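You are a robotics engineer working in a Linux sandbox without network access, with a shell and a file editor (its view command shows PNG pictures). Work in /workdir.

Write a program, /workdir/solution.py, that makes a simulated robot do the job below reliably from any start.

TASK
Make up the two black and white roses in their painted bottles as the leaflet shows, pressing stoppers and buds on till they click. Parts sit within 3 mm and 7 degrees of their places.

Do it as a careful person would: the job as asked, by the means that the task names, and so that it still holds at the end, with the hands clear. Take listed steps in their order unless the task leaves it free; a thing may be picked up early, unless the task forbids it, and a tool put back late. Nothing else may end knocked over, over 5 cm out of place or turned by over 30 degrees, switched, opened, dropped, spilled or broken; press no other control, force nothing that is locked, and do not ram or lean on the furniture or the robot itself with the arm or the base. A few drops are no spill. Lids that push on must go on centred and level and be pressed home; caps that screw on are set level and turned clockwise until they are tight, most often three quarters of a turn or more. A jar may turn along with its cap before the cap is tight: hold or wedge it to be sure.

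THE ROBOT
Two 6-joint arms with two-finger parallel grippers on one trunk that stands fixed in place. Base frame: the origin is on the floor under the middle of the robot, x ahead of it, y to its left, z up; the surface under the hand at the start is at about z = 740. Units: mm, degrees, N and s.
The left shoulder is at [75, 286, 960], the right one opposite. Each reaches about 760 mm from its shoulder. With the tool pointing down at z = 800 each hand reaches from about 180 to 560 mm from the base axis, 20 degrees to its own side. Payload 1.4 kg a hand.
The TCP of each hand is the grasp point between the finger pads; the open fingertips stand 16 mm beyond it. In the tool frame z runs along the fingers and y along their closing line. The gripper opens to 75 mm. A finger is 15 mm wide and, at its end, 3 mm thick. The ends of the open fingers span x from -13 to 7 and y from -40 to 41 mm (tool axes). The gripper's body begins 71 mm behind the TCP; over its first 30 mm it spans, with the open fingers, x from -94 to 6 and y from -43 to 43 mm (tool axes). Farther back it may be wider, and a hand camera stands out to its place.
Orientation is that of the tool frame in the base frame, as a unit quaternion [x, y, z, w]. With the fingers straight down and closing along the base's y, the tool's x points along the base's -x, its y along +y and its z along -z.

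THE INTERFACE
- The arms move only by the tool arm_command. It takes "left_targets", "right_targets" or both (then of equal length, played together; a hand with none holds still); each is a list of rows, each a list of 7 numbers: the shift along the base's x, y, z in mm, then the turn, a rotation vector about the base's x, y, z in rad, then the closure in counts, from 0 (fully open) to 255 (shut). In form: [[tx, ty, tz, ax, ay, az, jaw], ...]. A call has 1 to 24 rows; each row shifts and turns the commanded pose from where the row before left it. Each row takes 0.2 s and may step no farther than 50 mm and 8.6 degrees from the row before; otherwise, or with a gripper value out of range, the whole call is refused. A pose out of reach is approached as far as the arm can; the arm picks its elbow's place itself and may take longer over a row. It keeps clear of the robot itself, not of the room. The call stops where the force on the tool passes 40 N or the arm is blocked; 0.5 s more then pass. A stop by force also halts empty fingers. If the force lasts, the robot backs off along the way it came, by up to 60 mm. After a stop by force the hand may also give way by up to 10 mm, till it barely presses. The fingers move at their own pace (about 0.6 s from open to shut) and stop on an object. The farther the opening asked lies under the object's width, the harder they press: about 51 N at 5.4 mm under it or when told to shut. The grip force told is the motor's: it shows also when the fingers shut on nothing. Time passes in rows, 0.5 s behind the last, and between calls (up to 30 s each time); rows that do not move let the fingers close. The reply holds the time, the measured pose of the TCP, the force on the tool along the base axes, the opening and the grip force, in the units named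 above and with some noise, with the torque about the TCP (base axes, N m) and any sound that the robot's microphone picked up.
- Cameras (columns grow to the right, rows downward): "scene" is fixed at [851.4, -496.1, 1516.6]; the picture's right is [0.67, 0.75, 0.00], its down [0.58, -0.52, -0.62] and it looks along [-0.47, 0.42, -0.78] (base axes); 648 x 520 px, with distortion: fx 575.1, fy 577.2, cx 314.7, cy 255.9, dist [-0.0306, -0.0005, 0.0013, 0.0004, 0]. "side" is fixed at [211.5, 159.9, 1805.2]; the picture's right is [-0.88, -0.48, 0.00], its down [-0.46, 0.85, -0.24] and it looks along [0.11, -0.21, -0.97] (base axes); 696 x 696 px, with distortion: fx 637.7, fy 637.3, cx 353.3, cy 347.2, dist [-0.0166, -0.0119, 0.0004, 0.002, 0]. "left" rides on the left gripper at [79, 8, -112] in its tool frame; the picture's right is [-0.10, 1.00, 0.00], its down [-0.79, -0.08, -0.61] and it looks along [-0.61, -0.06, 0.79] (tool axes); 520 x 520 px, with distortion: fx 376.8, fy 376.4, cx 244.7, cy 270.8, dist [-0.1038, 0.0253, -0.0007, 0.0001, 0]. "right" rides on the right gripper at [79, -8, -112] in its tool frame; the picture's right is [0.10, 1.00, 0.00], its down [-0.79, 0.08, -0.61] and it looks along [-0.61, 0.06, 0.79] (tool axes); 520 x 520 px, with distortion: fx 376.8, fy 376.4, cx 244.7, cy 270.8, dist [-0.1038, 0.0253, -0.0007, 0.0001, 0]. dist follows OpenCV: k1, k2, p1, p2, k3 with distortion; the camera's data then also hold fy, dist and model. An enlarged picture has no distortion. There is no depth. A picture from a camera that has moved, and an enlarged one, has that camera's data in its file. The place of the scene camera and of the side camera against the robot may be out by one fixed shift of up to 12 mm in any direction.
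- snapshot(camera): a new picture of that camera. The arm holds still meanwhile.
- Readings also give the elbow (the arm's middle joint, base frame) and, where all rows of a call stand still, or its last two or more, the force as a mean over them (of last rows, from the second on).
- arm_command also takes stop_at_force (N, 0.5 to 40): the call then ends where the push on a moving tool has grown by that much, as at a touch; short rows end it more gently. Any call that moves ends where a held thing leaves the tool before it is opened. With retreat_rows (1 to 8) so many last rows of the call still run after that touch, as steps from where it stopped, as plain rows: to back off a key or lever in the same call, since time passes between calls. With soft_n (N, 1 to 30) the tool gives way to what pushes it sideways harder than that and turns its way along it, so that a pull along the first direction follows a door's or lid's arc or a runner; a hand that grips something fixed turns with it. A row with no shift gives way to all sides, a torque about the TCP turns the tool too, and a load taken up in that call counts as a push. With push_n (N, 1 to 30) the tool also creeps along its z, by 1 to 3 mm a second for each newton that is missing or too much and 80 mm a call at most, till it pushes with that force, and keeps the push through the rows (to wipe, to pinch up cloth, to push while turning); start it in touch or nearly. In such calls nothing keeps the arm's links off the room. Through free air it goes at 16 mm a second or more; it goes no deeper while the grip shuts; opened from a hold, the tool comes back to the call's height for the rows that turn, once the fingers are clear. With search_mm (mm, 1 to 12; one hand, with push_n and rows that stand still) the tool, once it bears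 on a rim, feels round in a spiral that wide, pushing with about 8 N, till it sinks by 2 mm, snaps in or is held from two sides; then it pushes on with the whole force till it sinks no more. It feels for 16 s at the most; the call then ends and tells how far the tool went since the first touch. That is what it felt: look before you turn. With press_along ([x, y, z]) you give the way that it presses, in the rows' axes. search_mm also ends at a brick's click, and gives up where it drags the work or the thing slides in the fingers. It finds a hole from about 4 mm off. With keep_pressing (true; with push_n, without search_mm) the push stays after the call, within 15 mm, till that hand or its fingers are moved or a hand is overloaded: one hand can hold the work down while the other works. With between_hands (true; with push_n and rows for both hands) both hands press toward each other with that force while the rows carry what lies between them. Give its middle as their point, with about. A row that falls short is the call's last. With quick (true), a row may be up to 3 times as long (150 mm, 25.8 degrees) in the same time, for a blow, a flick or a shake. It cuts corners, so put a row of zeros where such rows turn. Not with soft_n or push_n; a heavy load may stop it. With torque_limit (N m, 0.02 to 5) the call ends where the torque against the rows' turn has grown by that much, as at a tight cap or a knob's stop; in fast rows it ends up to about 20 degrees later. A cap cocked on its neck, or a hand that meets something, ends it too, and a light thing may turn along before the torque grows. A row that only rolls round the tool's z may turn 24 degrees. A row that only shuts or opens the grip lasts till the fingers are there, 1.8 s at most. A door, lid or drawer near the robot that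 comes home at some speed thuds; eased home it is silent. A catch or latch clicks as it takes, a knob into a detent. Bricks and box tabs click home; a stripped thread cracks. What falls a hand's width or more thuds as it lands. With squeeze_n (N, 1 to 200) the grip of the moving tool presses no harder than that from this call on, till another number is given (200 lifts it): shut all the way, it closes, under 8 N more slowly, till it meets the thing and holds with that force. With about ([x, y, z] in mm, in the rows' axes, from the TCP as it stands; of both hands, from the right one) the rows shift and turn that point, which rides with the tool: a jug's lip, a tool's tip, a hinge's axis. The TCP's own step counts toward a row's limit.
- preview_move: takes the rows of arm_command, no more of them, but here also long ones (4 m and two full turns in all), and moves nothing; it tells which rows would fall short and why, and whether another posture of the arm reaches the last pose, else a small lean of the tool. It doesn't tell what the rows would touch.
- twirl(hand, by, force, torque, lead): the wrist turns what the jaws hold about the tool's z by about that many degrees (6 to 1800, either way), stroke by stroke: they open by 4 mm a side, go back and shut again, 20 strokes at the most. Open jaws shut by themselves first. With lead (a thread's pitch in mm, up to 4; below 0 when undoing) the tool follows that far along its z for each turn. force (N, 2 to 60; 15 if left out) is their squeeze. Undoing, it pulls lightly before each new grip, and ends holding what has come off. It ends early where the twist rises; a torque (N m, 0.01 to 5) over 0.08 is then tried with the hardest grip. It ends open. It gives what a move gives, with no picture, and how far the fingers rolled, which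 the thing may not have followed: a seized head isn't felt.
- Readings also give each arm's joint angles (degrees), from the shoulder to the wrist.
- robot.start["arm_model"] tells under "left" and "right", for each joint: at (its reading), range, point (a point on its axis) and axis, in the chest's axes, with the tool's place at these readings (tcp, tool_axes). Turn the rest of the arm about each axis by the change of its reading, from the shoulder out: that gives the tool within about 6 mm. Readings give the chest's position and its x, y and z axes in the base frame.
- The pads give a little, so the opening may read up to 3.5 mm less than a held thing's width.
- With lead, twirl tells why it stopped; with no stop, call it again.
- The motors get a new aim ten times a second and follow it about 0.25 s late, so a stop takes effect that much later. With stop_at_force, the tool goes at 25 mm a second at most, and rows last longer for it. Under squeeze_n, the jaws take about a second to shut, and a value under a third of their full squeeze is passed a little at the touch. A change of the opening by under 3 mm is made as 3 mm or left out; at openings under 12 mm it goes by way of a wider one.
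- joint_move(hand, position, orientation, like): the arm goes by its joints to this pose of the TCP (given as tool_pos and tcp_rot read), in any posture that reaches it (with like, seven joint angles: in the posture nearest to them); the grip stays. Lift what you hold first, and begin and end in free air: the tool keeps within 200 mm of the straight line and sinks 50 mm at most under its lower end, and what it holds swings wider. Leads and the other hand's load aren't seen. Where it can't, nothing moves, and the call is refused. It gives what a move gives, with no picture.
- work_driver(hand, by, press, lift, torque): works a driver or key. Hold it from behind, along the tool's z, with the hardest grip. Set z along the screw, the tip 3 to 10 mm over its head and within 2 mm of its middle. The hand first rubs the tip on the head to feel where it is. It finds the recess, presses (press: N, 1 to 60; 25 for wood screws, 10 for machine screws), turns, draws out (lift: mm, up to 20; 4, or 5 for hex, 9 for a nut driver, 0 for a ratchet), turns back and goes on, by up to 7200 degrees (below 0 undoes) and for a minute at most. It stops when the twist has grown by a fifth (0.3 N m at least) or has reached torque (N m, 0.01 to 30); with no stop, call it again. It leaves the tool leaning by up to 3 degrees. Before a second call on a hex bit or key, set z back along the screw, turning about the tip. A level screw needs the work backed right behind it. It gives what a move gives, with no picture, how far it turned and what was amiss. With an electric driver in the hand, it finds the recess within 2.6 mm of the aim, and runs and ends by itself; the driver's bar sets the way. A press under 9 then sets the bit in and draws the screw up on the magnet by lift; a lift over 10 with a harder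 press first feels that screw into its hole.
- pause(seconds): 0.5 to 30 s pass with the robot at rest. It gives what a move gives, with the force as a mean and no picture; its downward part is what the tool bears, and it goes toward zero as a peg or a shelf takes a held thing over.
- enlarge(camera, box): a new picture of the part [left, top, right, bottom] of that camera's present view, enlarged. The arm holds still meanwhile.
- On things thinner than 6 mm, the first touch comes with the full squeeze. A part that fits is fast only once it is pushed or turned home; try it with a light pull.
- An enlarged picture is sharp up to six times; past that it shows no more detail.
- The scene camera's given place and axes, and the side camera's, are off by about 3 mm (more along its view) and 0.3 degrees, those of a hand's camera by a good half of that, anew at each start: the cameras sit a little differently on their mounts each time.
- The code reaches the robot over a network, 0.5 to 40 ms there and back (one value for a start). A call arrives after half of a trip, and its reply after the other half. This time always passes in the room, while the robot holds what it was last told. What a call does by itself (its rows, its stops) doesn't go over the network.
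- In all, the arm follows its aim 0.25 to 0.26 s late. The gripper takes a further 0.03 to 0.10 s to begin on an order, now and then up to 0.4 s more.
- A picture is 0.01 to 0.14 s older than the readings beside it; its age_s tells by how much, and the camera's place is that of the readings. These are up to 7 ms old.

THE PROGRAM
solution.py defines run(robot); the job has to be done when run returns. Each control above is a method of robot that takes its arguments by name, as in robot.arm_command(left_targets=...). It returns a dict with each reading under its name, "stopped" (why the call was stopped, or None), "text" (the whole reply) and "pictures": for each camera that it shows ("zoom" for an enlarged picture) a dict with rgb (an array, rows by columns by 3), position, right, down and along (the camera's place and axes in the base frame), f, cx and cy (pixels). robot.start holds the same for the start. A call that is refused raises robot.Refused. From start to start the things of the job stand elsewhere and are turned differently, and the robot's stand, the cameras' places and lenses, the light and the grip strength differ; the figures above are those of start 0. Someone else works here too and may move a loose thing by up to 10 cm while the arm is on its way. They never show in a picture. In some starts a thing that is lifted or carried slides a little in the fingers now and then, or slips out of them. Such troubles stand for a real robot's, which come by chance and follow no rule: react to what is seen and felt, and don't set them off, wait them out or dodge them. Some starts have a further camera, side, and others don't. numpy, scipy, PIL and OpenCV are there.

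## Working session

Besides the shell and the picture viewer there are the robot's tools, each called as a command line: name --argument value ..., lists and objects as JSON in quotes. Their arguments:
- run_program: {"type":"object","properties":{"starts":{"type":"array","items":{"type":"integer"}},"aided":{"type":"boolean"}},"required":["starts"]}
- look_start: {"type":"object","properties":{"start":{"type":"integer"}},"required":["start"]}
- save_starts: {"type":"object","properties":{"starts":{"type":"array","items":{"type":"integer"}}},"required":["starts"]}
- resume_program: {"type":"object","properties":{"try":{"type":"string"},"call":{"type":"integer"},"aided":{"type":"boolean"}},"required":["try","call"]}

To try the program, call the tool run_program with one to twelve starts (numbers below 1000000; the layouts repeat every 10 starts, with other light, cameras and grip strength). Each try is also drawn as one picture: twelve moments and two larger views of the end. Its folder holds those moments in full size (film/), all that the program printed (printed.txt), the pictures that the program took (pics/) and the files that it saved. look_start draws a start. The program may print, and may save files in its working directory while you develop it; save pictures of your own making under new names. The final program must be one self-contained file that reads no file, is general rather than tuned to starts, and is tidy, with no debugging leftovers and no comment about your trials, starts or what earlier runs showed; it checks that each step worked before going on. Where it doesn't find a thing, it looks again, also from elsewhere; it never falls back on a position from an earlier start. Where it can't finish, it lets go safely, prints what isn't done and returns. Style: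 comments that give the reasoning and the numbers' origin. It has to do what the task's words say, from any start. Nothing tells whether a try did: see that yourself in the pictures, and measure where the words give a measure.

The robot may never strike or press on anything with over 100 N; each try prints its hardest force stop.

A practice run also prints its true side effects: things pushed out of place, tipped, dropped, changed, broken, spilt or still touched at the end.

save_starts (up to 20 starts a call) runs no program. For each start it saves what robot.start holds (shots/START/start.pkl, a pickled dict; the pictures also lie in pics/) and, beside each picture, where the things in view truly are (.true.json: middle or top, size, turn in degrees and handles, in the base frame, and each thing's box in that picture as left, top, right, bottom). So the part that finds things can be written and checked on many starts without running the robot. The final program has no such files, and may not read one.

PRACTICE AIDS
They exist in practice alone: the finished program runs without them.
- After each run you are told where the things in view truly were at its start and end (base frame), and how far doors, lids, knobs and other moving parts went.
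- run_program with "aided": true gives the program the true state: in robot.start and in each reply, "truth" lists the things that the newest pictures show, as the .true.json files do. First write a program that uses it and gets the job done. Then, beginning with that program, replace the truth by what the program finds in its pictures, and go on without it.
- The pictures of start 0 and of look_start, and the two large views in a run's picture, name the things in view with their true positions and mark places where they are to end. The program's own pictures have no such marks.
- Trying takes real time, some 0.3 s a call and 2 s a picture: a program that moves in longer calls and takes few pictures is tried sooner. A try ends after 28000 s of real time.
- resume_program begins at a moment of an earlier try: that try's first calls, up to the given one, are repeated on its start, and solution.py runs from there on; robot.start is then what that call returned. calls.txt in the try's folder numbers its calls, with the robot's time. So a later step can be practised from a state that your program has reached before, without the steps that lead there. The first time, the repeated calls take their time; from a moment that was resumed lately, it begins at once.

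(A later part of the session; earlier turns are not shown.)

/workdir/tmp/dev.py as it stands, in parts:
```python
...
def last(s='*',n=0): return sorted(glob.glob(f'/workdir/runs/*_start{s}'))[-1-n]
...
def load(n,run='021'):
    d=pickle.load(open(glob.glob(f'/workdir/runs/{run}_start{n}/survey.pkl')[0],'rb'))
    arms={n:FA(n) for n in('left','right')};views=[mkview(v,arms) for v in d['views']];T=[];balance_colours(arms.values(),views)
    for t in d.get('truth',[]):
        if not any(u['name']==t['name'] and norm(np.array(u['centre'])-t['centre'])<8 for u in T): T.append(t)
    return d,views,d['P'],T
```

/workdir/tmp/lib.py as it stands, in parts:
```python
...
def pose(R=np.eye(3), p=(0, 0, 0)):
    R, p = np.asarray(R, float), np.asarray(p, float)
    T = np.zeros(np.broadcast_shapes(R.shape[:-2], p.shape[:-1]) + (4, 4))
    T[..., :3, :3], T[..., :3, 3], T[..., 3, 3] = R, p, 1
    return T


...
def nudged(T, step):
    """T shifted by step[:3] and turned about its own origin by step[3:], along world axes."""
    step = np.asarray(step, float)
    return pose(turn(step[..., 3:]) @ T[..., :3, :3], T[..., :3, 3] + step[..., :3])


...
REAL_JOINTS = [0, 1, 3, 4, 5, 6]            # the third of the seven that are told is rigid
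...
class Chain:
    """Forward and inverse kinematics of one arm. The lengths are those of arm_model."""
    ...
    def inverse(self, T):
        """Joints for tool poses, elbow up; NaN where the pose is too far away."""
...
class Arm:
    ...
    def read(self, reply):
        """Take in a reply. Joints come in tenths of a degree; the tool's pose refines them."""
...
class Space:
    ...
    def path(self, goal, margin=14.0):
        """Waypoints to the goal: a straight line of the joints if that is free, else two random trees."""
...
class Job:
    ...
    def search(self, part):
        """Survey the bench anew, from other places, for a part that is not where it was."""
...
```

```bash
cd /workdir && cat > tmp/lg.sh <<'EOF'
#!/bin/bash
# lg.sh start from to : log lines by call number, shortened
d=$(ls -d /workdir/runs/*_start$1 | tail -1)
awk -v a=$2 -v b=$3 '$1>=a && $1<=b' $d/log.txt | grep -v -E "${4:- push }" | sed -E 's/^ *([0-9]+) +[0-9.]+ /\1 /; s/-0\.0([],])/0\1/g; s/\.0([], ])/\1/g; s/([[,=-])0\./\1./g; s/(black|white|green|pink|blue) //; s/support=/S/; s/seen=/V/; s/  / /g' | cut -c1-${5:-230}
EOF
chmod +x tmp/lg.sh; tmp/lg.sh 50 195 460
```

```text
195 grip bottle S[.73,.73] V[.38] moved=[.4,.4,.1,-.4,-.1,0] gap=43.1 #14
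201 compare bottle S[[.68,.72],[.64,.75]] V[[.39,.41],[.3,.26]] fits=1 moved=[-.3,.7,.1,.6,.2,-.2] host=[2.3,.5,-.1,-.1,-.1,.2] slip=[-.4,-.8,-1.8] #15
209 settled ok=True miss=[-.4,-.1,.4,-.1,-.3,-.5] 
211 compare bottle S[[.62,.69],[.58,.76]] V[[.39,.39],[.24,.35]] fits=1 moved=[0,.3,.3,.4,0,0] host=[.1,.1,.2,0,0,0] slip=[-.2,.4,-.4] #16
211 lined miss=[.6,-.3,3,.3,-.3,0] aim=[-.7,.1,0] 
212 dipped force=[-1.4,-.7,1] off=[-1.9,.1,-2.6,.5,.4,0] passed=True 
228 settled ok=False miss=[1.6,-.7,2.8,-.4,-1,-.6] 
230 compare bottle S[[.68,.68],[.52,.73]] V[[.27,.27],[.21,.33]] fits=1 moved=[.1,0,-.1,0,0,0] host=[0,-.1,.1,0,0,0] slip=[.1,-.5,.1] #17
230 lined miss=[2.4,-.8,4.2,-.3,-1,0] aim=[.5,-.2,0] 
245 settled ok=False miss=[.7,.9,-.3,.3,-1,.1] 
247 compare bottle S[[.67,.65],[.53,.66]] V[[.24,.21],[.2,.33]] fits=1 moved=[0,-.7,0,-.2,0,0] host=[.1,.2,0,0,0,0] slip=[.1,-.4,.1] #18
247 lined miss=[1.3,-.2,1.3,.1,-1,0] aim=[.8,0,0] 
261 settled ok=True miss=[-.2,0,-.1,-.1,-.6,.1] 
263 compare bottle S[[.69,.65],[.53,.68]] V[[.25,.22],[.18,.32]] fits=1 moved=[-.1,.9,0,.5,.1,0] host=[-.1,-.1,.1,0,0,0] slip=[0,.3,0] #19
263 lined miss=[.5,.8,1.4,.4,-.6,0] aim=[-.1,1,0] 
274 settled ok=True miss=[-.2,.3,-.7,0,-.4,0] 
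276 compare bottle S[[.69,.63],[.54,.68]] V[[.24,.22],[.18,.33]] fits=1 moved=[0,-.2,0,-.3,0,0] host=[-.1,0,-.1,0,0,0] slip=[0,0,.1] #20
276 lined miss=[.6,-.2,1,-.2,-.4,0] aim=[.1,-.1,0] 
277 dipped force=[-2.1,0,3] off=[-1.4,-.5,-9,0,.1,0] passed=True 
279 down force=[-3.1,1.2,2.9] off=[-1.1,1.1,0,0,.2,.1] 
286 compare bottle S[[.67,.59],[.71,.76]] V[[.4,.46],[.41,.44]] fits=1 moved=[-1.3,-.3,.2,0,-.1,-.7] host=[-1,-.7,-.3,-.1,0,0] slip=[.8,1.7,1.1] #21
286 check bottle off=[-.4,.3,.6,.1,0,0] tilt=.1 
286 attempt bottle 
292 inspect bottle S[.58] moved=[.8,-.3,.4] tilt=.1 #22
292 plan bottle arm=right pitch=-35.8 width=45.4 opening=61.4 drop=.5 cost=12.9 goal=[428.3,-50.4,760.9] tilt=.1 
295 approach bottle S.68 V[.6] moved=[-.5,.7,-.2,-.5,1.1,1.5] #23
302 at grasp miss=[-.4,-.2,.9,-.2,.3,.4] 
303 shut gap=44.2 grip=39.6 
305 grip bottle S[.68,.68] V[.42] moved=[-1.2,.4,.2,-.2,-.5,-.1] gap=44.2 #24
311 compare bottle S[[.73,.7],[.79,.73]] V[[.4,.41],[.29,.38]] fits=1 moved=[.2,-.6,1,-.5,.2,.2] host=[-.1,.6,.1,0,-.1,.2] slip=[2.3,-1,-.8] #25
323 settled ok=True miss=[-.7,.4,-1,-.3,.1,.6] 
325 compare bottle S[[.72,.64],[.77,.68]] V[[.4,.39],[.26,.3]] fits=1 moved=[-.1,.2,0,.2,.1,0] host=[.1,-.1,-.1,0,0,0] slip=[-.3,.1,.2] #26
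325 lined miss=[.1,1.2,1.5,-.2,.2,0] aim=[-.5,.9,0] 
329 settled ok=True miss=[-.2,-.6,-.8,0,0,.6] 
331 compare bottle S[[.72,.65],[.78,.67]] V[[.39,.39],[.26,.31]] fits=1 moved=[-.1,.6,-.3,.1,0,0] host=[.7,-.6,-.3,0,0,0] slip=[-.8,.3,.2] #27
331 lined miss=[-.1,1,1.7,.1,.1,0] aim=[-.8,.7,0] 
332 dipped force=[-2.8,-.8,.7] off=[-1.6,.7,-2.6,-.2,.5,0] passed=True 
348 settled ok=False miss=[-.1,-.6,-.5,-.7,-.3,.6] 
350 compare bottle S[[.73,.7],[.74,.63]] V[[.2,.23],[.19,.27]] fits=1 moved=[.1,-.3,0,0,-.1,0] host=[.1,.1,.1,0,0,0] slip=[.6,-.2,0] #28
350 lined miss=[.6,-.7,1,-.7,-.4,0] aim=[.2,-.9,0] 
355 settled ok=True miss=[-.2,-.2,-.6,-.6,-.6,.5] 
357 compare bottle S[[.73,.69],[.74,.63]] V[[.2,.23],[.19,.26]] fits=1 moved=[.1,-.3,0,0,0,0] host=[-.4,.2,.1,0,0,0] slip=[.3,-.1,-.1] #29
357 lined miss=[1,-.3,.8,-.6,-.6,0] aim=[.6,-.5,0] 
367 settled ok=True miss=[0,-.1,-.3,-.1,-.5,.2] 
369 compare bottle S[[.72,.67],[.7,.65]] V[[.2,.23],[.23,.27]] fits=1 moved=[-.1,.4,0,.2,0,0] host=[.3,-.1,-.2,0,0,0] slip=[-.6,.2,0] #30
369 lined miss=[.2,.7,1.5,.1,-.4,0] aim=[-.4,.4,0] 
384 settled ok=False miss=[.2,-1.2,-.3,-.2,-.2,-.7] 
386 compare bottle S[[.72,.67],[.74,.63]] V[[.2,.22],[.21,.27]] fits=1 moved=[0,.2,0,.1,0,0] host=[.4,-.1,-.1,0,0,0] slip=[-.2,.1,.1] #31
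386 lined miss=[.4,-.6,1.4,-.2,-.2,0] aim=[-.1,-.8,0] 
396 settled ok=True miss=[.2,.3,.4,.1,-.8,1.2] 
398 compare bottle S[[.74,.73],[.74,.65]] V[[.2,.23],[.22,.26]] fits=1 moved=[.1,-.4,0,-.2,-.1,0] host=[-.3,.1,.1,0,0,0] slip=[.4,-.2,0] #32
398 lined miss=[1.3,.2,1.9,-.1,-.9,0] aim=[.6,-.2,0] 
403 compare bottle S[[.75,.7],[.82,.68]] V[[.4,.39],[.32,.32]] fits=1 moved=[-.4,.3,.3,.3,-.1,.2] host=[.1,-.5,.2,0,0,-.1] slip=[1.5,-.5,-.1] #33
414 settled ok=True miss=[0,.2,.7,-.1,.1,-.5] 
416 compare bottle S[[.7,.67],[.78,.64]] V[[.4,.39],[.27,.25]] fits=1 moved=[0,-.2,0,-.1,0,0] host=[0,.1,-.2,0,0,0] slip=[-.1,0,-.2] #34
416 lined miss=[.9,.5,3.4,-.2,.1,0] aim=[-.4,-.2,0] 
417 dipped force=[-4.1,-1.3,.7] off=[-1.6,.3,-3.8,-.6,.8,0] passed=True 
433 settled ok=False miss=[-.1,-.4,0,-.8,.6,-.5] 
435 compare bottle S[[.73,.69],[.73,.63]] V[[.2,.22],[.19,.25]] fits=1 moved=[.1,-.3,0,-.1,-.1,0] host=[-.4,.2,.2,0,0,0] slip=[.4,-.1,0] #35
435 lined miss=[1,-.5,1.4,-.9,.5,0] aim=[.5,-.8,0] 
440 settled ok=True miss=[0,.1,.5,-.2,.4,1] 
442 compare bottle S[[.71,.65],[.72,.64]] V[[.21,.22],[.24,.21]] fits=1 moved=[-.2,.5,0,.2,.1,0] host=[.3,-.2,-.2,0,0,0] slip=[-.6,.2,.1] #36
442 lined miss=[.2,1.2,2.3,0,.5,0] aim=[-.7,.7,0] 
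445 settled ok=True miss=[-.2,-.1,-.1,-.6,.3,0] 
447 compare bottle S[[.69,.67],[.75,.64]] V[[.2,.22],[.2,.25]] fits=1 moved=[.2,-.6,0,-.3,-.1,0] host=[-.4,.3,.2,0,0,0] slip=[.6,-.2,-.1] #37
447 lined miss=[1,-.6,1.3,-.9,.2,0] aim=[.5,-.9,0] 
```

```bash
cd /workdir && cat > tmp/dips.py <<'EOF'
import glob,re,sys,collections
R=collections.defaultdict(list)
for d in sorted(glob.glob(f'/workdir/runs/{sys.argv[1]}_start*')):
    cur=None;n=0
    for l in open(d+'/log.txt'):
        w=l.split()
        if w[2]=='attempt': cur=' '.join(w[4:])
        if w[2]=='lined': aim=eval(re.search(r'aim=(\S+)',l)[1]);miss=eval(re.search(r'miss=(\S+)',l)[1]);n+=1
        if w[2]=='dipped':
            off=eval(re.search(r'off=(\S+)',l)[1]);ok='True' in l
            k=cur+('2' if cur=='bottle' and off[2]<-4.2 else '')
            R[k].append('%s:%s%d(%.1f,%.1f|%.1f)'%(d[-2:],'' if ok else 'FAIL',n,aim[0],aim[1],off[2]));n=0
for k,v in R.items(): print(k,' '.join(v).replace('0.','.'),'\n')
EOF
python3 tmp/dips.py 025
```

```text
name plate 50:3(-.2,-.1|-5.0) 51:4(-.2,.2|-3.7) 52:1(.3,-.1|-5.0) 53:3(.1,.1|-5.8) 54:1(.1,-.1|-4.5) 55:1(-.1,-.1|-5.6) 56:3(-.1,.0|-9.6) 57:3(.1,.2|-8.7) 58:3(-.0,.1|-5.2) 59:5(-.4,.1|-4.7) 

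bottle 50:1(-.7,.1|-2.6) 50:2(-.8,.7|-2.6) 50:6(-.4,-.2|-3.8) 50:6(-.5,.5|-3.6) 50:FAIL6(-.1,-.8|1.0) 50:3(-.2,.1|-3.7) 51:1(.7,.5|-3.3) 51:1(-.3,-.2|-3.4) 52:1(-.2,-.4|-3.6) 54:1(.1,-.7|-4.0) 54:1(-.1,-.1|-3.3) 55:2(-.3,.2|-1.8) 56:1(.1,-.3|-3.6) 56:2(-.1,-.6|-2.7) 57:1(.3,.6|-2.1) 59:3(.1,.5|-3.9) 59:1(.4,-.6|-3.7) 

bottle2 50:4(.1,-.1|-9.0) 50:4(-.1,.3|-9.2) 51:4(-.3,-.2|-1.9) 51:1(.1,.1|-8.9) 52:4(-.3,.1|-9.4) 54:2(-.1,.1|-13.0) 55:1(.3,-.2|-4.5) 55:1(.1,-.1|-9.8) 55:3(-.0,.2|-1.0) 56:1(.1,.3|-1.2) 56:3(.1,.4|-1.9) 57:4(.2,-.1|-9.7) 57:1(.4,-.6|-6.1) 57:3(.0,-.2|-11.4) 58:1(.8,.4|-4.6) 58:1(-.3,-.1|-14.1) 58:1(.2,-.8|-4.3) 59:2(-.3,.2|-9.1) 59:3(.2,.3|-11.0) 

stopper stem 50:1(-.2,-.0|-6.4) 50:1(.5,-.1|-8.9) 51:1(-.1,-.6|-4.5) 51:1(-.3,.3|-5.1) 55:1(-.3,.7|-4.1) 55:FAIL1(-.2,.1|-2.3) 55:4(.4,-.3|-5.1) 56:2(-.1,-.2|-7.2) 56:2(.0,-.3|-6.8) 57:3(.1,.2|-4.5) 57:2(.2,.3|-5.6) 59:2(-.3,-.3|-5.5) 59:2(-.0,.6|-3.8) 

leaf sprig 50:4(-.0,-.4|-6.4) 50:5(-.9,-.0|-6.3) 51:1(-.4,-.2|-5.2) 51:1(-.3,-.7|-4.3) 56:2(-.3,-.9|-9.0) 56:1(.1,.2|-7.6) 57:4(.4,-.7|-6.5) 57:FAIL7(-.7,-.5|-.7) 57:1(.3,-.2|-1.9) 59:1(-.3,.1|-4.0) 59:1(-.1,.4|-3.7) 

sleeve 50:1(-.1,-.2|-4.6) 50:2(-.6,.2|-9.1) 51:1(.2,-.2|-9.9) 51:1(-.5,.1|-5.2) 56:1(-.1,-.2|-9.0) 56:1(.1,-.2|-8.0) 57:4(-.5,-.5|-5.2) 57:30(.5,-.8|-1.9) 59:2(-.0,-.8|-4.0) 59:1(.2,-.5|-6.8) 

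calyx 50:3(.3,.4|-4.8) 50:2(.1,-.0|-4.9) 51:1(.3,.1|-6.8) 51:1(-.1,-.5|-4.7) 56:1(.0,-.1|-3.8) 56:3(-.2,.3|-7.0) 59:1(.4,.4|-6.2) 59:1(-.1,-.7|-3.5) 

large cup 50:3(.6,.1|-8.3) 50:1(-.2,-.0|-1.5) 51:1(-.1,.3|-6.7) 51:2(.5,.2|-8.6) 56:1(-.7,-.1|-9.5) 56:1(-.3,-.6|-4.3) 59:1(.2,-.1|-4.5) 59:2(.3,-.7|-5.4) 

medium cup 50:3(-.1,-.4|-5.2) 50:2(.1,.1|-5.2) 51:3(.1,-.0|-7.6) 51:2(.2,.8|-9.8) 56:4(.3,.6|-7.9) 56:5(.7,.3|-5.0) 56:2(-.3,.2|-8.1) 56:4(-.7,-.6|-6.0) 56:1(-.1,-.3|-7.5) 56:1(-.2,-.5|-1.4) 59:1(-.0,.2|-7.8) 59:1(-.1,.3|-4.6) 

small cup 50:2(.2,-.4|-4.6) 51:3(.6,.2|-4.1) 51:1(-.0,-.6|-8.3) 59:2(.3,.1|-7.5) 59:1(-.1,.4|-5.5) 

bud 51:1(.3,-.2|-8.8) 51:FAIL2(.6,.7|1.3) 51:2(-.1,.2|-4.1) 51:4(-.5,.3|-8.6) 51:2(-.5,.2|-5.0) 51:3(.3,.3|-8.2) 59:1(-.4,-.2|-4.7) 
```

```bash
cd /workdir && grep -n "TROUBLE\| plan " runs/025_start57/log.txt | cut -c1-170 | tail -22; n=$(grep "plan green sleeve" runs/025_start57/log.txt | sed -n 2p | awk '{print $1}'); tmp/lg.sh 57 $n $((n+130))
```

```text
9:  87  183.3 plan black name plate arm=right pitch=-24.7 width=50.0 opening=66.0 drop=0.5 cost=9.6 goal=[391.0,-59.3,761.8] tilt=0.2 
30: 154  288.0 plan pink bottle arm=left pitch=-34.8 width=45.4 opening=61.4 drop=0.5 cost=12.3 goal=[432.9,-8.0,760.9] tilt=0.2 
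58: 246  420.1 plan blue bottle arm=right pitch=-25.1 width=45.4 opening=61.4 drop=0.5 cost=7.5 goal=[431.1,-112.0,760.9] tilt=0.2 
83: 328  539.3 plan black stopper stem arm=left pitch=-22.7 width=5.9 opening=21.9 drop=0.5 cost=8.3 goal=[432.7,-8.3,862.4] tilt=0.3 
164: 477  745.7 plan white stopper stem arm=right pitch=-20.0 width=5.9 opening=21.9 drop=0.5 cost=6.9 goal=[430.2,-112.7,841.5] tilt=0.4 
246: 635  958.5 plan green leaf sprig arm=left pitch=-45.3 width=13.2 opening=29.2 drop=0.5 cost=17.5 goal=[432.8,-8.3,888.7] tilt=0.6 
274: 718 1093.9 plan green leaf sprig arm=right pitch=-38.0 width=13.2 opening=29.2 drop=0.5 cost=13.1 goal=[429.8,-112.6,868.2] tilt=0.5 
318: 899 1362.5 plan green sleeve arm=left pitch=-33.6 width=12.5 opening=28.5 drop=0.5 cost=11.7 goal=[433.0,-8.4,908.7] tilt=0.6 
346: 979 1483.4 plan green sleeve arm=right pitch=-20.0 width=12.5 opening=28.5 drop=0.5 cost=10.4 goal=[429.7,-112.6,888.2] tilt=0.5 
399:1270 1883.7 TROUBLE  what=the green sleeve would not go in 
405:1289 1931.7 plan green sleeve arm=right pitch=-25.2 width=12.5 opening=28.5 drop=0.5 cost=7.6 goal=[429.7,-112.6,888.2] tilt=0.5 
468:1604 2386.9 plan green calyx arm=right pitch=-28.6 width=22.1 opening=38.1 drop=0.5 cost=23.5 goal=[433.3,-8.5,936.7] tilt=0.6 
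521:1900 2811.1 TROUBLE  what=the green calyx would not go in 
527:1922 2857.0 TROUBLE  what=the green calyx is not where it should be 
532:1990 3021.3 plan green calyx arm=right pitch=-29.2 width=22.1 opening=38.1 drop=0.5 cost=16.5 goal=[432.5,-9.5,936.9] tilt=0.7 
585:2285 3435.8 TROUBLE  what=the green calyx would not go in 
591:2305 3478.6 plan green calyx arm=right pitch=-29.5 width=22.1 opening=38.1 drop=0.5 cost=15.2 goal=[432.5,-9.5,936.9] tilt=0.7 
595:2320 3508.1 TROUBLE  what=the fingers did not close on the green calyx 
598:2326 3523.7 plan green calyx arm=right pitch=-29.2 width=22.1 opening=38.1 drop=0.5 cost=13.8 goal=[432.5,-9.5,936.9] tilt=0.7 
600:2328 3527.0 TROUBLE  what=the green calyx is not where it should be 
605:2400 3695.9 plan green calyx arm=right pitch=-31.4 width=22.1 opening=38.1 drop=0.5 cost=21.0 goal=[433.8,-10.3,936.0] tilt=0.8 
659:2696 TROUBLE {'what': 'the green calyx would not go in'}
979 inspect sleeve S[.79] moved=[-.2,-.5,-1.3] tilt=.3 #76
979 plan sleeve arm=right pitch=-20 width=12.5 opening=28.5 drop=.5 cost=10.4 goal=[429.7,-112.6,888.2] tilt=.5 
981 approach sleeve S.78 V[.69] moved=[.4,-.5,.1,-.1,.4,-1.7] #77
992 at grasp miss=[.9,2.1,.6,-1.1,.1,-.2] 
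993 shut gap=11 grip=20.4 
995 grip sleeve S[.52,.52] V[.4] moved=[-1.8,.1,-.8,-.6,-.9,.2] gap=11 #78
1000 compare sleeve S[[.7,.87],[.71,.71],[.77,.68]] V[[.4,.26],[.33,.24],[.86,.65]] fits=1 moved=[-1,-.4,.6,-.2,0,-.1] host=[1.9,-2.7,.2,.3,.4,0] slip=[-.5,.2,-1.4] #79
1016 settled ok=False miss=[.8,-2.6,-.8,.6,0,.3] 
1018 compare sleeve S[[.71,.84],[.74,.72],[0,.68]] V[[.4,.26],[.22,.21],[0,.5]] fits=1 moved=[-.1,0,.1,-.1,-.1,0] host=[0,-.1,.1,0,0,0] slip=[-.3,-.2,0] #80
1018 lined miss=[.6,-2.5,1.7,.6,-.2,0] aim=[.7,-2.5,0] 
1033 settled ok=False miss=[1.3,-3,-.3,.5,-.6,.4] 
1035 compare sleeve S[[.71,.84],[.72,.72],[0,.61]] V[[.4,.25],[.23,.21],[0,.45]] fits=1 moved=[-.2,0,.1,-.1,.1,0] host=[.2,.3,.3,0,0,0] slip=[-.7,-.2,-.5] #81
1035 lined miss=[.9,-3.4,2,.4,-.5,0] aim=[.9,-3.4,0] 
1050 settled ok=False miss=[.9,-2.6,-.5,.9,-.7,-.8] 
1052 compare sleeve S[[.7,.86],[.7,.76],[0,.67]] V[[.39,.25],[.22,.21],[0,.44]] fits=1 moved=[0,0,.2,0,-.1,0] host=[0,-.2,-.1,0,0,0] slip=[0,-.1,.2] #82
1052 lined miss=[.9,-2.4,2.3,.8,-.8,0] aim=[.9,-2.4,0] 
1067 settled ok=False miss=[1.4,-3.3,-3.6,1.2,0,.1] 
1069 compare sleeve S[[.69,.83],[.25,.29],[0,.09]] V[[.39,.25],[.21,.17],[0,.42]] fits=2 moved=[-.1,0,.2,0,-.1,0] host=[.4,-.4,-.4,0,0,0] slip=[.6,.3,.3] #83
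1069 lined miss=[.9,-2.8,-.5,1.2,-.1,0] aim=[.8,-2.8,0] 
1084 settled ok=False miss=[0,.2,.4,.9,-.8,.6] 
1086 compare sleeve S[[.72,.86],[.73,.7],[0,.7]] V[[.39,.25],[.22,.21],[0,.54]] fits=1 moved=[.5,-.1,-.3,-.1,-.2,0] host=[-.9,1.8,.3,0,0,0] slip=[-.4,-.2,0] #84
1086 lined miss=[1.3,-1.6,2.3,.9,-.9,0] aim=[1.3,-1.7,0] 
1092 compare sleeve S[[.68,.91],[.7,.67],[.71,0]] V[[.4,.24],[.33,.21],[.71,0]] fits=1 moved=[.5,0,-1,.1,.4,-.1] host=[.9,-.8,-.2,.1,.4,0] slip=[-.2,0,0] #85
1108 settled ok=False miss=[2.1,-.6,0,.4,-.2,.5] 
```

```bash
cd /workdir && cat > tmp/jq.py <<'EOF'
# jq.py start from to : joint readings and commanded joint steps
from dev import *
d=last(sys.argv[1]);L=pickle.load(open(d+'/calls.pkl','rb'));a,b=int(sys.argv[2]),int(sys.argv[3]);cmd={}
first=int(open(d+'/first.txt').read()) if os.path.exists(d+'/first.txt') else 0
for i,(n,k,r) in enumerate(L[:b-first],1+first):
    if n=='joint_move': cmd[k['hand']]=pose(Rotation.from_quat(k['orientation']).as_matrix(),k['position'])
    for h in ('left','right'):
        if h+'_targets' in k and h in cmd:
            C=Chain(1 if h=='left' else -1);qs=[]
            for row in k[h+'_targets']:
                cmd[h]=nudged(cmd[h],np.r_[row[:3],np.degrees(row[3:6])]);qs.append(C.inverse(cmd[h]))
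            if i>=a:
                q=np.array(r[h+'_joint angles'])[REAL_JOINTS];qs=np.array(qs)-q;pk=qs[np.abs(qs).argmax(0),range(6)]
                print(i,h[0],len(qs),'q',q.round(1),'peak',pk.round(1) if len(qs)<7 else '','end',qs[-1].round(1),r[h+'_contact_force'],r['stopped'] or '')
EOF
cd tmp; python3 jq.py 57 1001 1034 | sed 's/  */ /g'; grep -n "cut short" ../runs/025_start5*/log.txt | cut -c1-200
```

```text
1001 r 4 q [28.6 24.6 71.7 65.2 98.7 25.7] peak [ 0.6 1.2 -2.1 0.7 1.1 0.8] end [ 0.6 1.2 -0.3 -0. 1.1 0.8] [0.4, 1.2, 1.7] 
1002 r 5 q [28.3 24.5 71.9 64.5 98.4 25.8] peak [ 0.2 -0.1 -0.3 -0.8 0.2 0.9] end [ 0.2 -0.1 -0.3 0.5 0.2 0.2] [3.8, 3.0, 2.2] 
1003 r 5 q [28.1 24.5 71.9 64.5 98.4 25.5] peak [ 1.5 -0.1 -0.3 1. 0.2 -0.8] end [ 0.3 -0.1 -0.3 0.3 0.2 -0.1] [2.0, 2.2, 1.9] 
1004 r 5 q [28.2 24.5 72.1 64.5 98.4 25.5] peak [ 0.9 -0.1 -0.5 1.3 0.2 0.1] end [ 0.2 -0.1 -0.5 0.3 0.2 0.1] [-0.2, 0.3, -0.4] 
1005 r 5 q [28.3 24. 72.1 64.5 98.4 25.5] peak [ 1.1 -2.3 -0.5 2.6 0.2 0.1] end [ 0.2 0.1 -0.5 0.1 0.2 0.1] [-0.1, -0.2, -0.7] 
1006 r 3 q [28.2 24.2 72.1 65. 98.4 25.5] peak [ 2.6 2.4 -0.5 2.4 0.2 0.1] end [ 0.2 -0.1 -0.5 -0.4 0.2 0.1] [-1.0, 0.1, -0.9] 
1007 r 5 q [28.3 24.2 72.7 64. 98.4 25.5] peak [ 1.5 -0.2 -1.1 0.7 0.2 0.1] end [ 0.1 -0.2 -1.1 0.7 0.2 0.1] [4.2, 3.8, 2.4] 
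1008 r 3 q [28.5 23.3 72.6 64.2 98.4 25.4] peak [ 3. -1.7 -1. 2.4 0.2 -1.5] end [-0. 0.5 -1. -0.1 0.2 -0. ] [-3.0, -1.5, -2.3] 
1009 r 5 q [28.5 23.4 72.6 64.1 98.4 25.4] peak [ 0. 1.7 -1. 0.1 1.6 -0. ] end [ 0. 0.4 -1. 0.1 0.2 -0. ] [1.9, 0.7, 0.6] 
1010 r 5 q [28.4 23.6 72.7 63.6 97.6 25.1] peak [ 0.1 1.9 -1.1 0.6 -0.9 -0.9] end [ 0.1 0.2 -1.1 0.6 0.6 -0.1] [3.0, 1.0, 0.9] 
1011 r 5 q [28.3 24.1 72.7 63.6 97.7 25.1] peak [ 0.2 3.4 -1.1 1.7 1.1 0.1] end [ 0.2 -0.3 -1.1 0.5 0.3 0.1] [2.0, 0.8, 0.4] 
1012 r 5 q [28.2 24.1 72.7 63.7 97.4 24.6] peak [ 0.3 -0.2 -1.1 1.9 0.2 -0.8] end [ 0.3 -0.2 -1.1 0.3 0.2 0.1] [-0.1, 1.0, -0.3] 
1013 r 5 q [28.3 24.1 72.7 63.9 98.6 25.5] peak [ 1.9 -0.2 -1.1 2.1 1.5 1.1] end [ 0.4 -0.2 -1.1 0.2 0.4 0.3] [1.2, 0.4, 0.0] 
1014 r 5 q [28.2 24. 72.7 64. 98.5 25.5] peak [ 2.1 -0.1 -1.1 4.1 0. -0. ] end [ 0.3 -0.1 -1.1 0.1 0. -0. ] [4.0, 2.0, 1.2] 
1015 r 5 q [28.2 24. 72.7 64.2 98.3 25.1] peak [ 2.4 -0.1 -1.1 4. 0.2 -1.2] end [ 0.3 -0.1 -1.1 -0.1 0.2 0.3] [2.0, 0.1, 1.0] 
1016 r 2 q [28.2 24. 72.7 64.2 98.3 25.1] peak [ 0.3 -0.1 -1.1 -0.1 0.2 0.3] end [ 0.3 -0.1 -1.1 -0.1 0.2 0.3] [1.2, 0.6, 0.2] 
1019 r 5 q [28.4 24. 72.8 63.9 98.5 25.7] peak [ 0.8 -0.2 -0.2 0.3 1.2 0.8] end [ 0.3 -0.2 -0.2 0.3 0.4 0.1] [4.0, 1.6, 2.9] 
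1020 r 5 q [28. 24. 73.1 63.8 97.1 24.5] peak [ 0.2 -0.2 -0.5 0.4 0.6 -0.7] end [ 0.2 -0.2 -0.5 0.4 0.6 -0. ] [3.6, 2.6, 1.9] 
1021 r 5 q [28.3 22.9 73.1 63.8 97.9 24.6] peak [ 1.1 -1.9 -0.5 0.4 1.6 -0.1] end [ 0.3 0.6 -0.5 0.4 0.5 -0.1] [-0.7, 1.8, 0.6] 
1022 r 5 q [28.2 23. 73.1 63.8 98.2 24.5] peak [ 1.5 1.7 -0.5 0.4 1.7 0. ] end [ 0.4 0.5 -0.5 0.4 0.3 0. ] [1.3, 0.6, 1.8] 
1023 r 5 q [28.3 23.4 73.1 63.8 97.9 24.6] peak [ 1.6 1.7 -0.5 0.4 0.3 -0.1] end [ 0.1 0.1 -0.5 0.4 0.3 -0.1] [0.4, 0.8, 0.4] 
1024 r 5 q [28.6 24. 73. 63.8 98.5 24.5] peak [ 1.6 3. -0.4 0.4 1.6 0. ] end [-0. -0.5 -0.4 0.4 -0. 0. ] [-2.0, -1.0, -2.5] 
1025 r 3 q [28.3 23.6 73. 63.8 98.6 24.5] peak [ 0.4 -2.2 -0.4 0.4 3. 0. ] end [ 0.4 -0. -0.4 0.4 0. 0. ] [0.0, 1.8, -0.1] 
1026 r 5 q [28.4 23.6 73. 63.8 97.6 24.6] peak [ 1.7 -0.2 -0.4 0.4 1. -0.1] end [ 0.1 -0.2 -0.4 0.4 0.8 -0.1] [0.5, 0.1, 0.2] 
1027 r 5 q [28.1 23.8 73. 63.8 98. 24.5] peak [ 0.3 3. -0.4 0.4 1.7 0. ] end [ 0.3 -0.2 -0.4 0.4 0.1 0. ] [1.8, 1.4, -0.7] 
1028 r 5 q [28.4 23.8 73. 63.8 98.6 24.6] peak [ 1.9 -0.2 -0.4 0.4 1.5 -0.1] end [ 0.2 -0.2 -0.4 0.4 -0.2 -0.1] [3.3, 1.9, 0.2] 
1029 r 5 q [28. 23.8 73. 63.8 97.5 24.5] peak [ 0.3 -0.2 -0.4 0.4 0.5 0. ] end [ 0.3 -0.2 -0.4 0.4 0.5 0. ] [2.1, 1.6, 0.1] 
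1030 r 5 q [28.3 23.8 73. 63.8 98.2 24.5] peak [ 2.1 -0.2 -0.4 0.4 1.8 0. ] end [ 0.3 -0.2 -0.4 0.4 0.2 0. ] [1.9, 0.8, -0.6] 
1031 r 3 q [27.9 23.8 73. 63.8 97.9 24.6] peak [ 4.7 -0.2 -0.4 0.4 0.3 1.8] end [ 0.5 -0.2 -0.4 0.4 0.3 0.1] [-1.2, -0.5, -0.8] 
1032 r 5 q [28.2 23.7 73.1 63.8 98.4 24.6] peak [ 2.7 -0.1 -0.5 0.4 1.8 -0. ] end [ 0.4 -0.1 -0.5 0.4 0.1 -0. ] [4.1, 3.5, 2.8] 
1033 r 2 q [28.2 23.7 73.1 63.8 98.4 24.6] peak [ 0.4 -0.1 -0.5 0.4 0.1 -0. ] end [ 0.4 -0.1 -0.5 0.4 0.1 -0. ] [4.9, 3.4, 2.5] 
../runs/025_start50/log.txt:208: 801 1190.5 cut short  why=None force=[2.3,-3.3,33.6] 
../runs/025_start50/log.txt:213: 812 1207.7 cut short  why=stopped in row 2 (left hand): the force on the tool passed its limit at 43 N (the readings are from after the stop); the commanded pose is no
../runs/025_start51/log.txt:110: 380  606.7 cut short  why=None force=[-0.2,0.8,35.7] 
../runs/025_start51/log.txt:132: 404  631.7 cut short  why=None force=[-1.5,0.4,33.5] 
../runs/025_start51/log.txt:154: 428  656.7 cut short  why=None force=[1.0,-2.7,35.6] 
../runs/025_start53/log.txt:34: 157  303.8 cut short  why=stopped in row 8 (left hand): the held thing left the tool; the commanded pose is now the measured one force=[-1.8,-0.2,-0.4] 
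../runs/025_start55/log.txt:101: 332  570.7 cut short  why=stopped in row 2 (left hand): the arm was blocked; the commanded pose is now the measured one force=[0.0,-0.7,6.6] 
../runs/025_start55/log.txt:144: 380  624.3 cut short  why=stopped in row 2 (left hand): the arm was blocked; the commanded pose is now the measured one force=[0.5,-1.0,6.8] 
../runs/025_start57/log.txt:117: 412  658.8 cut short  why=None force=[1.0,0.7,32.4] 
../runs/025_start57/log.txt:137: 438  688.5 cut short  why=stopped in row 2 (left hand): the arm was blocked; the commanded pose is now the measured one force=[0.9,-1.4,5.7] 
../runs/025_start57/log.txt:157: 462  715.4 cut short  why=stopped in row 2 (left hand): the arm was blocked; the commanded pose is now the measured one force=[0.4,-0.5,6.2] 
../runs/025_start59/log.txt:120: 401  619.5 cut short  why=stopped in row 2 (left hand): the arm was blocked; the commanded pose is now the measured one force=[-1.3,0.4,6.4] 
../runs/025_start59/log.txt:140: 428  650.5 cut short  why=stopped in row 2 (left hand): the arm was blocked; the commanded pose is now the measured one force=[-0.7,1.3,4.6] 
../runs/025_start59/log.txt:160: 458  684.0 cut short  why=stopped in row 2 (left hand): the arm was blocked; the commanded pose is now the measured one force=[-1.3,0.7,5.7] 
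../runs/025_start59/log.txt:222: 577  850.2 cut short  why=stopped in row 2 (right hand): the arm was blocked; the commanded pose is now the measured one force=[-0.1,0.6,6.2] 
../runs/025_start59/log.txt:498:1371 2234.5 cut short  why=stopped in row 2 (left hand): the arm was blocked; the commanded pose is now the measured one force=[-1.2,3.1,3.1] 
../runs/025_start59/log.txt:515:1398 2267.7 cut short  why=stopped in row 2 (left hand): the arm was blocked; the commanded pose is now the measured one force=[-0.5,-0.4,2.3] 
../runs/025_start59/log.txt:532:1425 2300.7 cut short  why=stopped in row 2 (left hand): the arm was blocked; the commanded pose is now the measured one force=[-0.2,0.9,3.2] 
```

```bash
cd /workdir && wc -l src/*.py && ls tmp | head -100
```

```text
   200 src/a_geom.py
   108 src/b_arm.py
   241 src/c_move.py
   113 src/d_solid.py
   104 src/e_plan.py
   143 src/f_calib.py
   211 src/g_fit.py
   166 src/h_kit.py
    51 src/i_survey.py
    65 src/j_bench.py
   207 src/k_find.py
    37 src/kin0.py
   168 src/l_grip.py
   463 src/m_work.py
  2277 total
a.png
a1.png
a2.png
b.png
ba.py
c.png
cl.py
crop.py
d.png
dev.py
dips.py
e.png
e1.py
e10.py
e11.py
e12.py
e2.py
e3.py
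e4.py
e4run.py
e5.py
e6.py
e7.py
e8.py
e9.py
ed.py
em.py
em2.py
env.py
fake.py
fit_old.py
found30.pkl
found31.pkl
found32.pkl
found33.pkl
found34.pkl
found35.pkl
found36.pkl
found37.pkl
found38.pkl
found39.pkl
job6.pkl
jq.py
lg.sh
lib.py
mont.py
ortho.py
ov.py
pl.py
ramp.py
rf.py
rf2.py
s.py
shapes_dev.py
spy.py
src_023
src_old
st.py
t.py
t2.py
tf.py
tfa.txt
tfb.txt
tp.py
```

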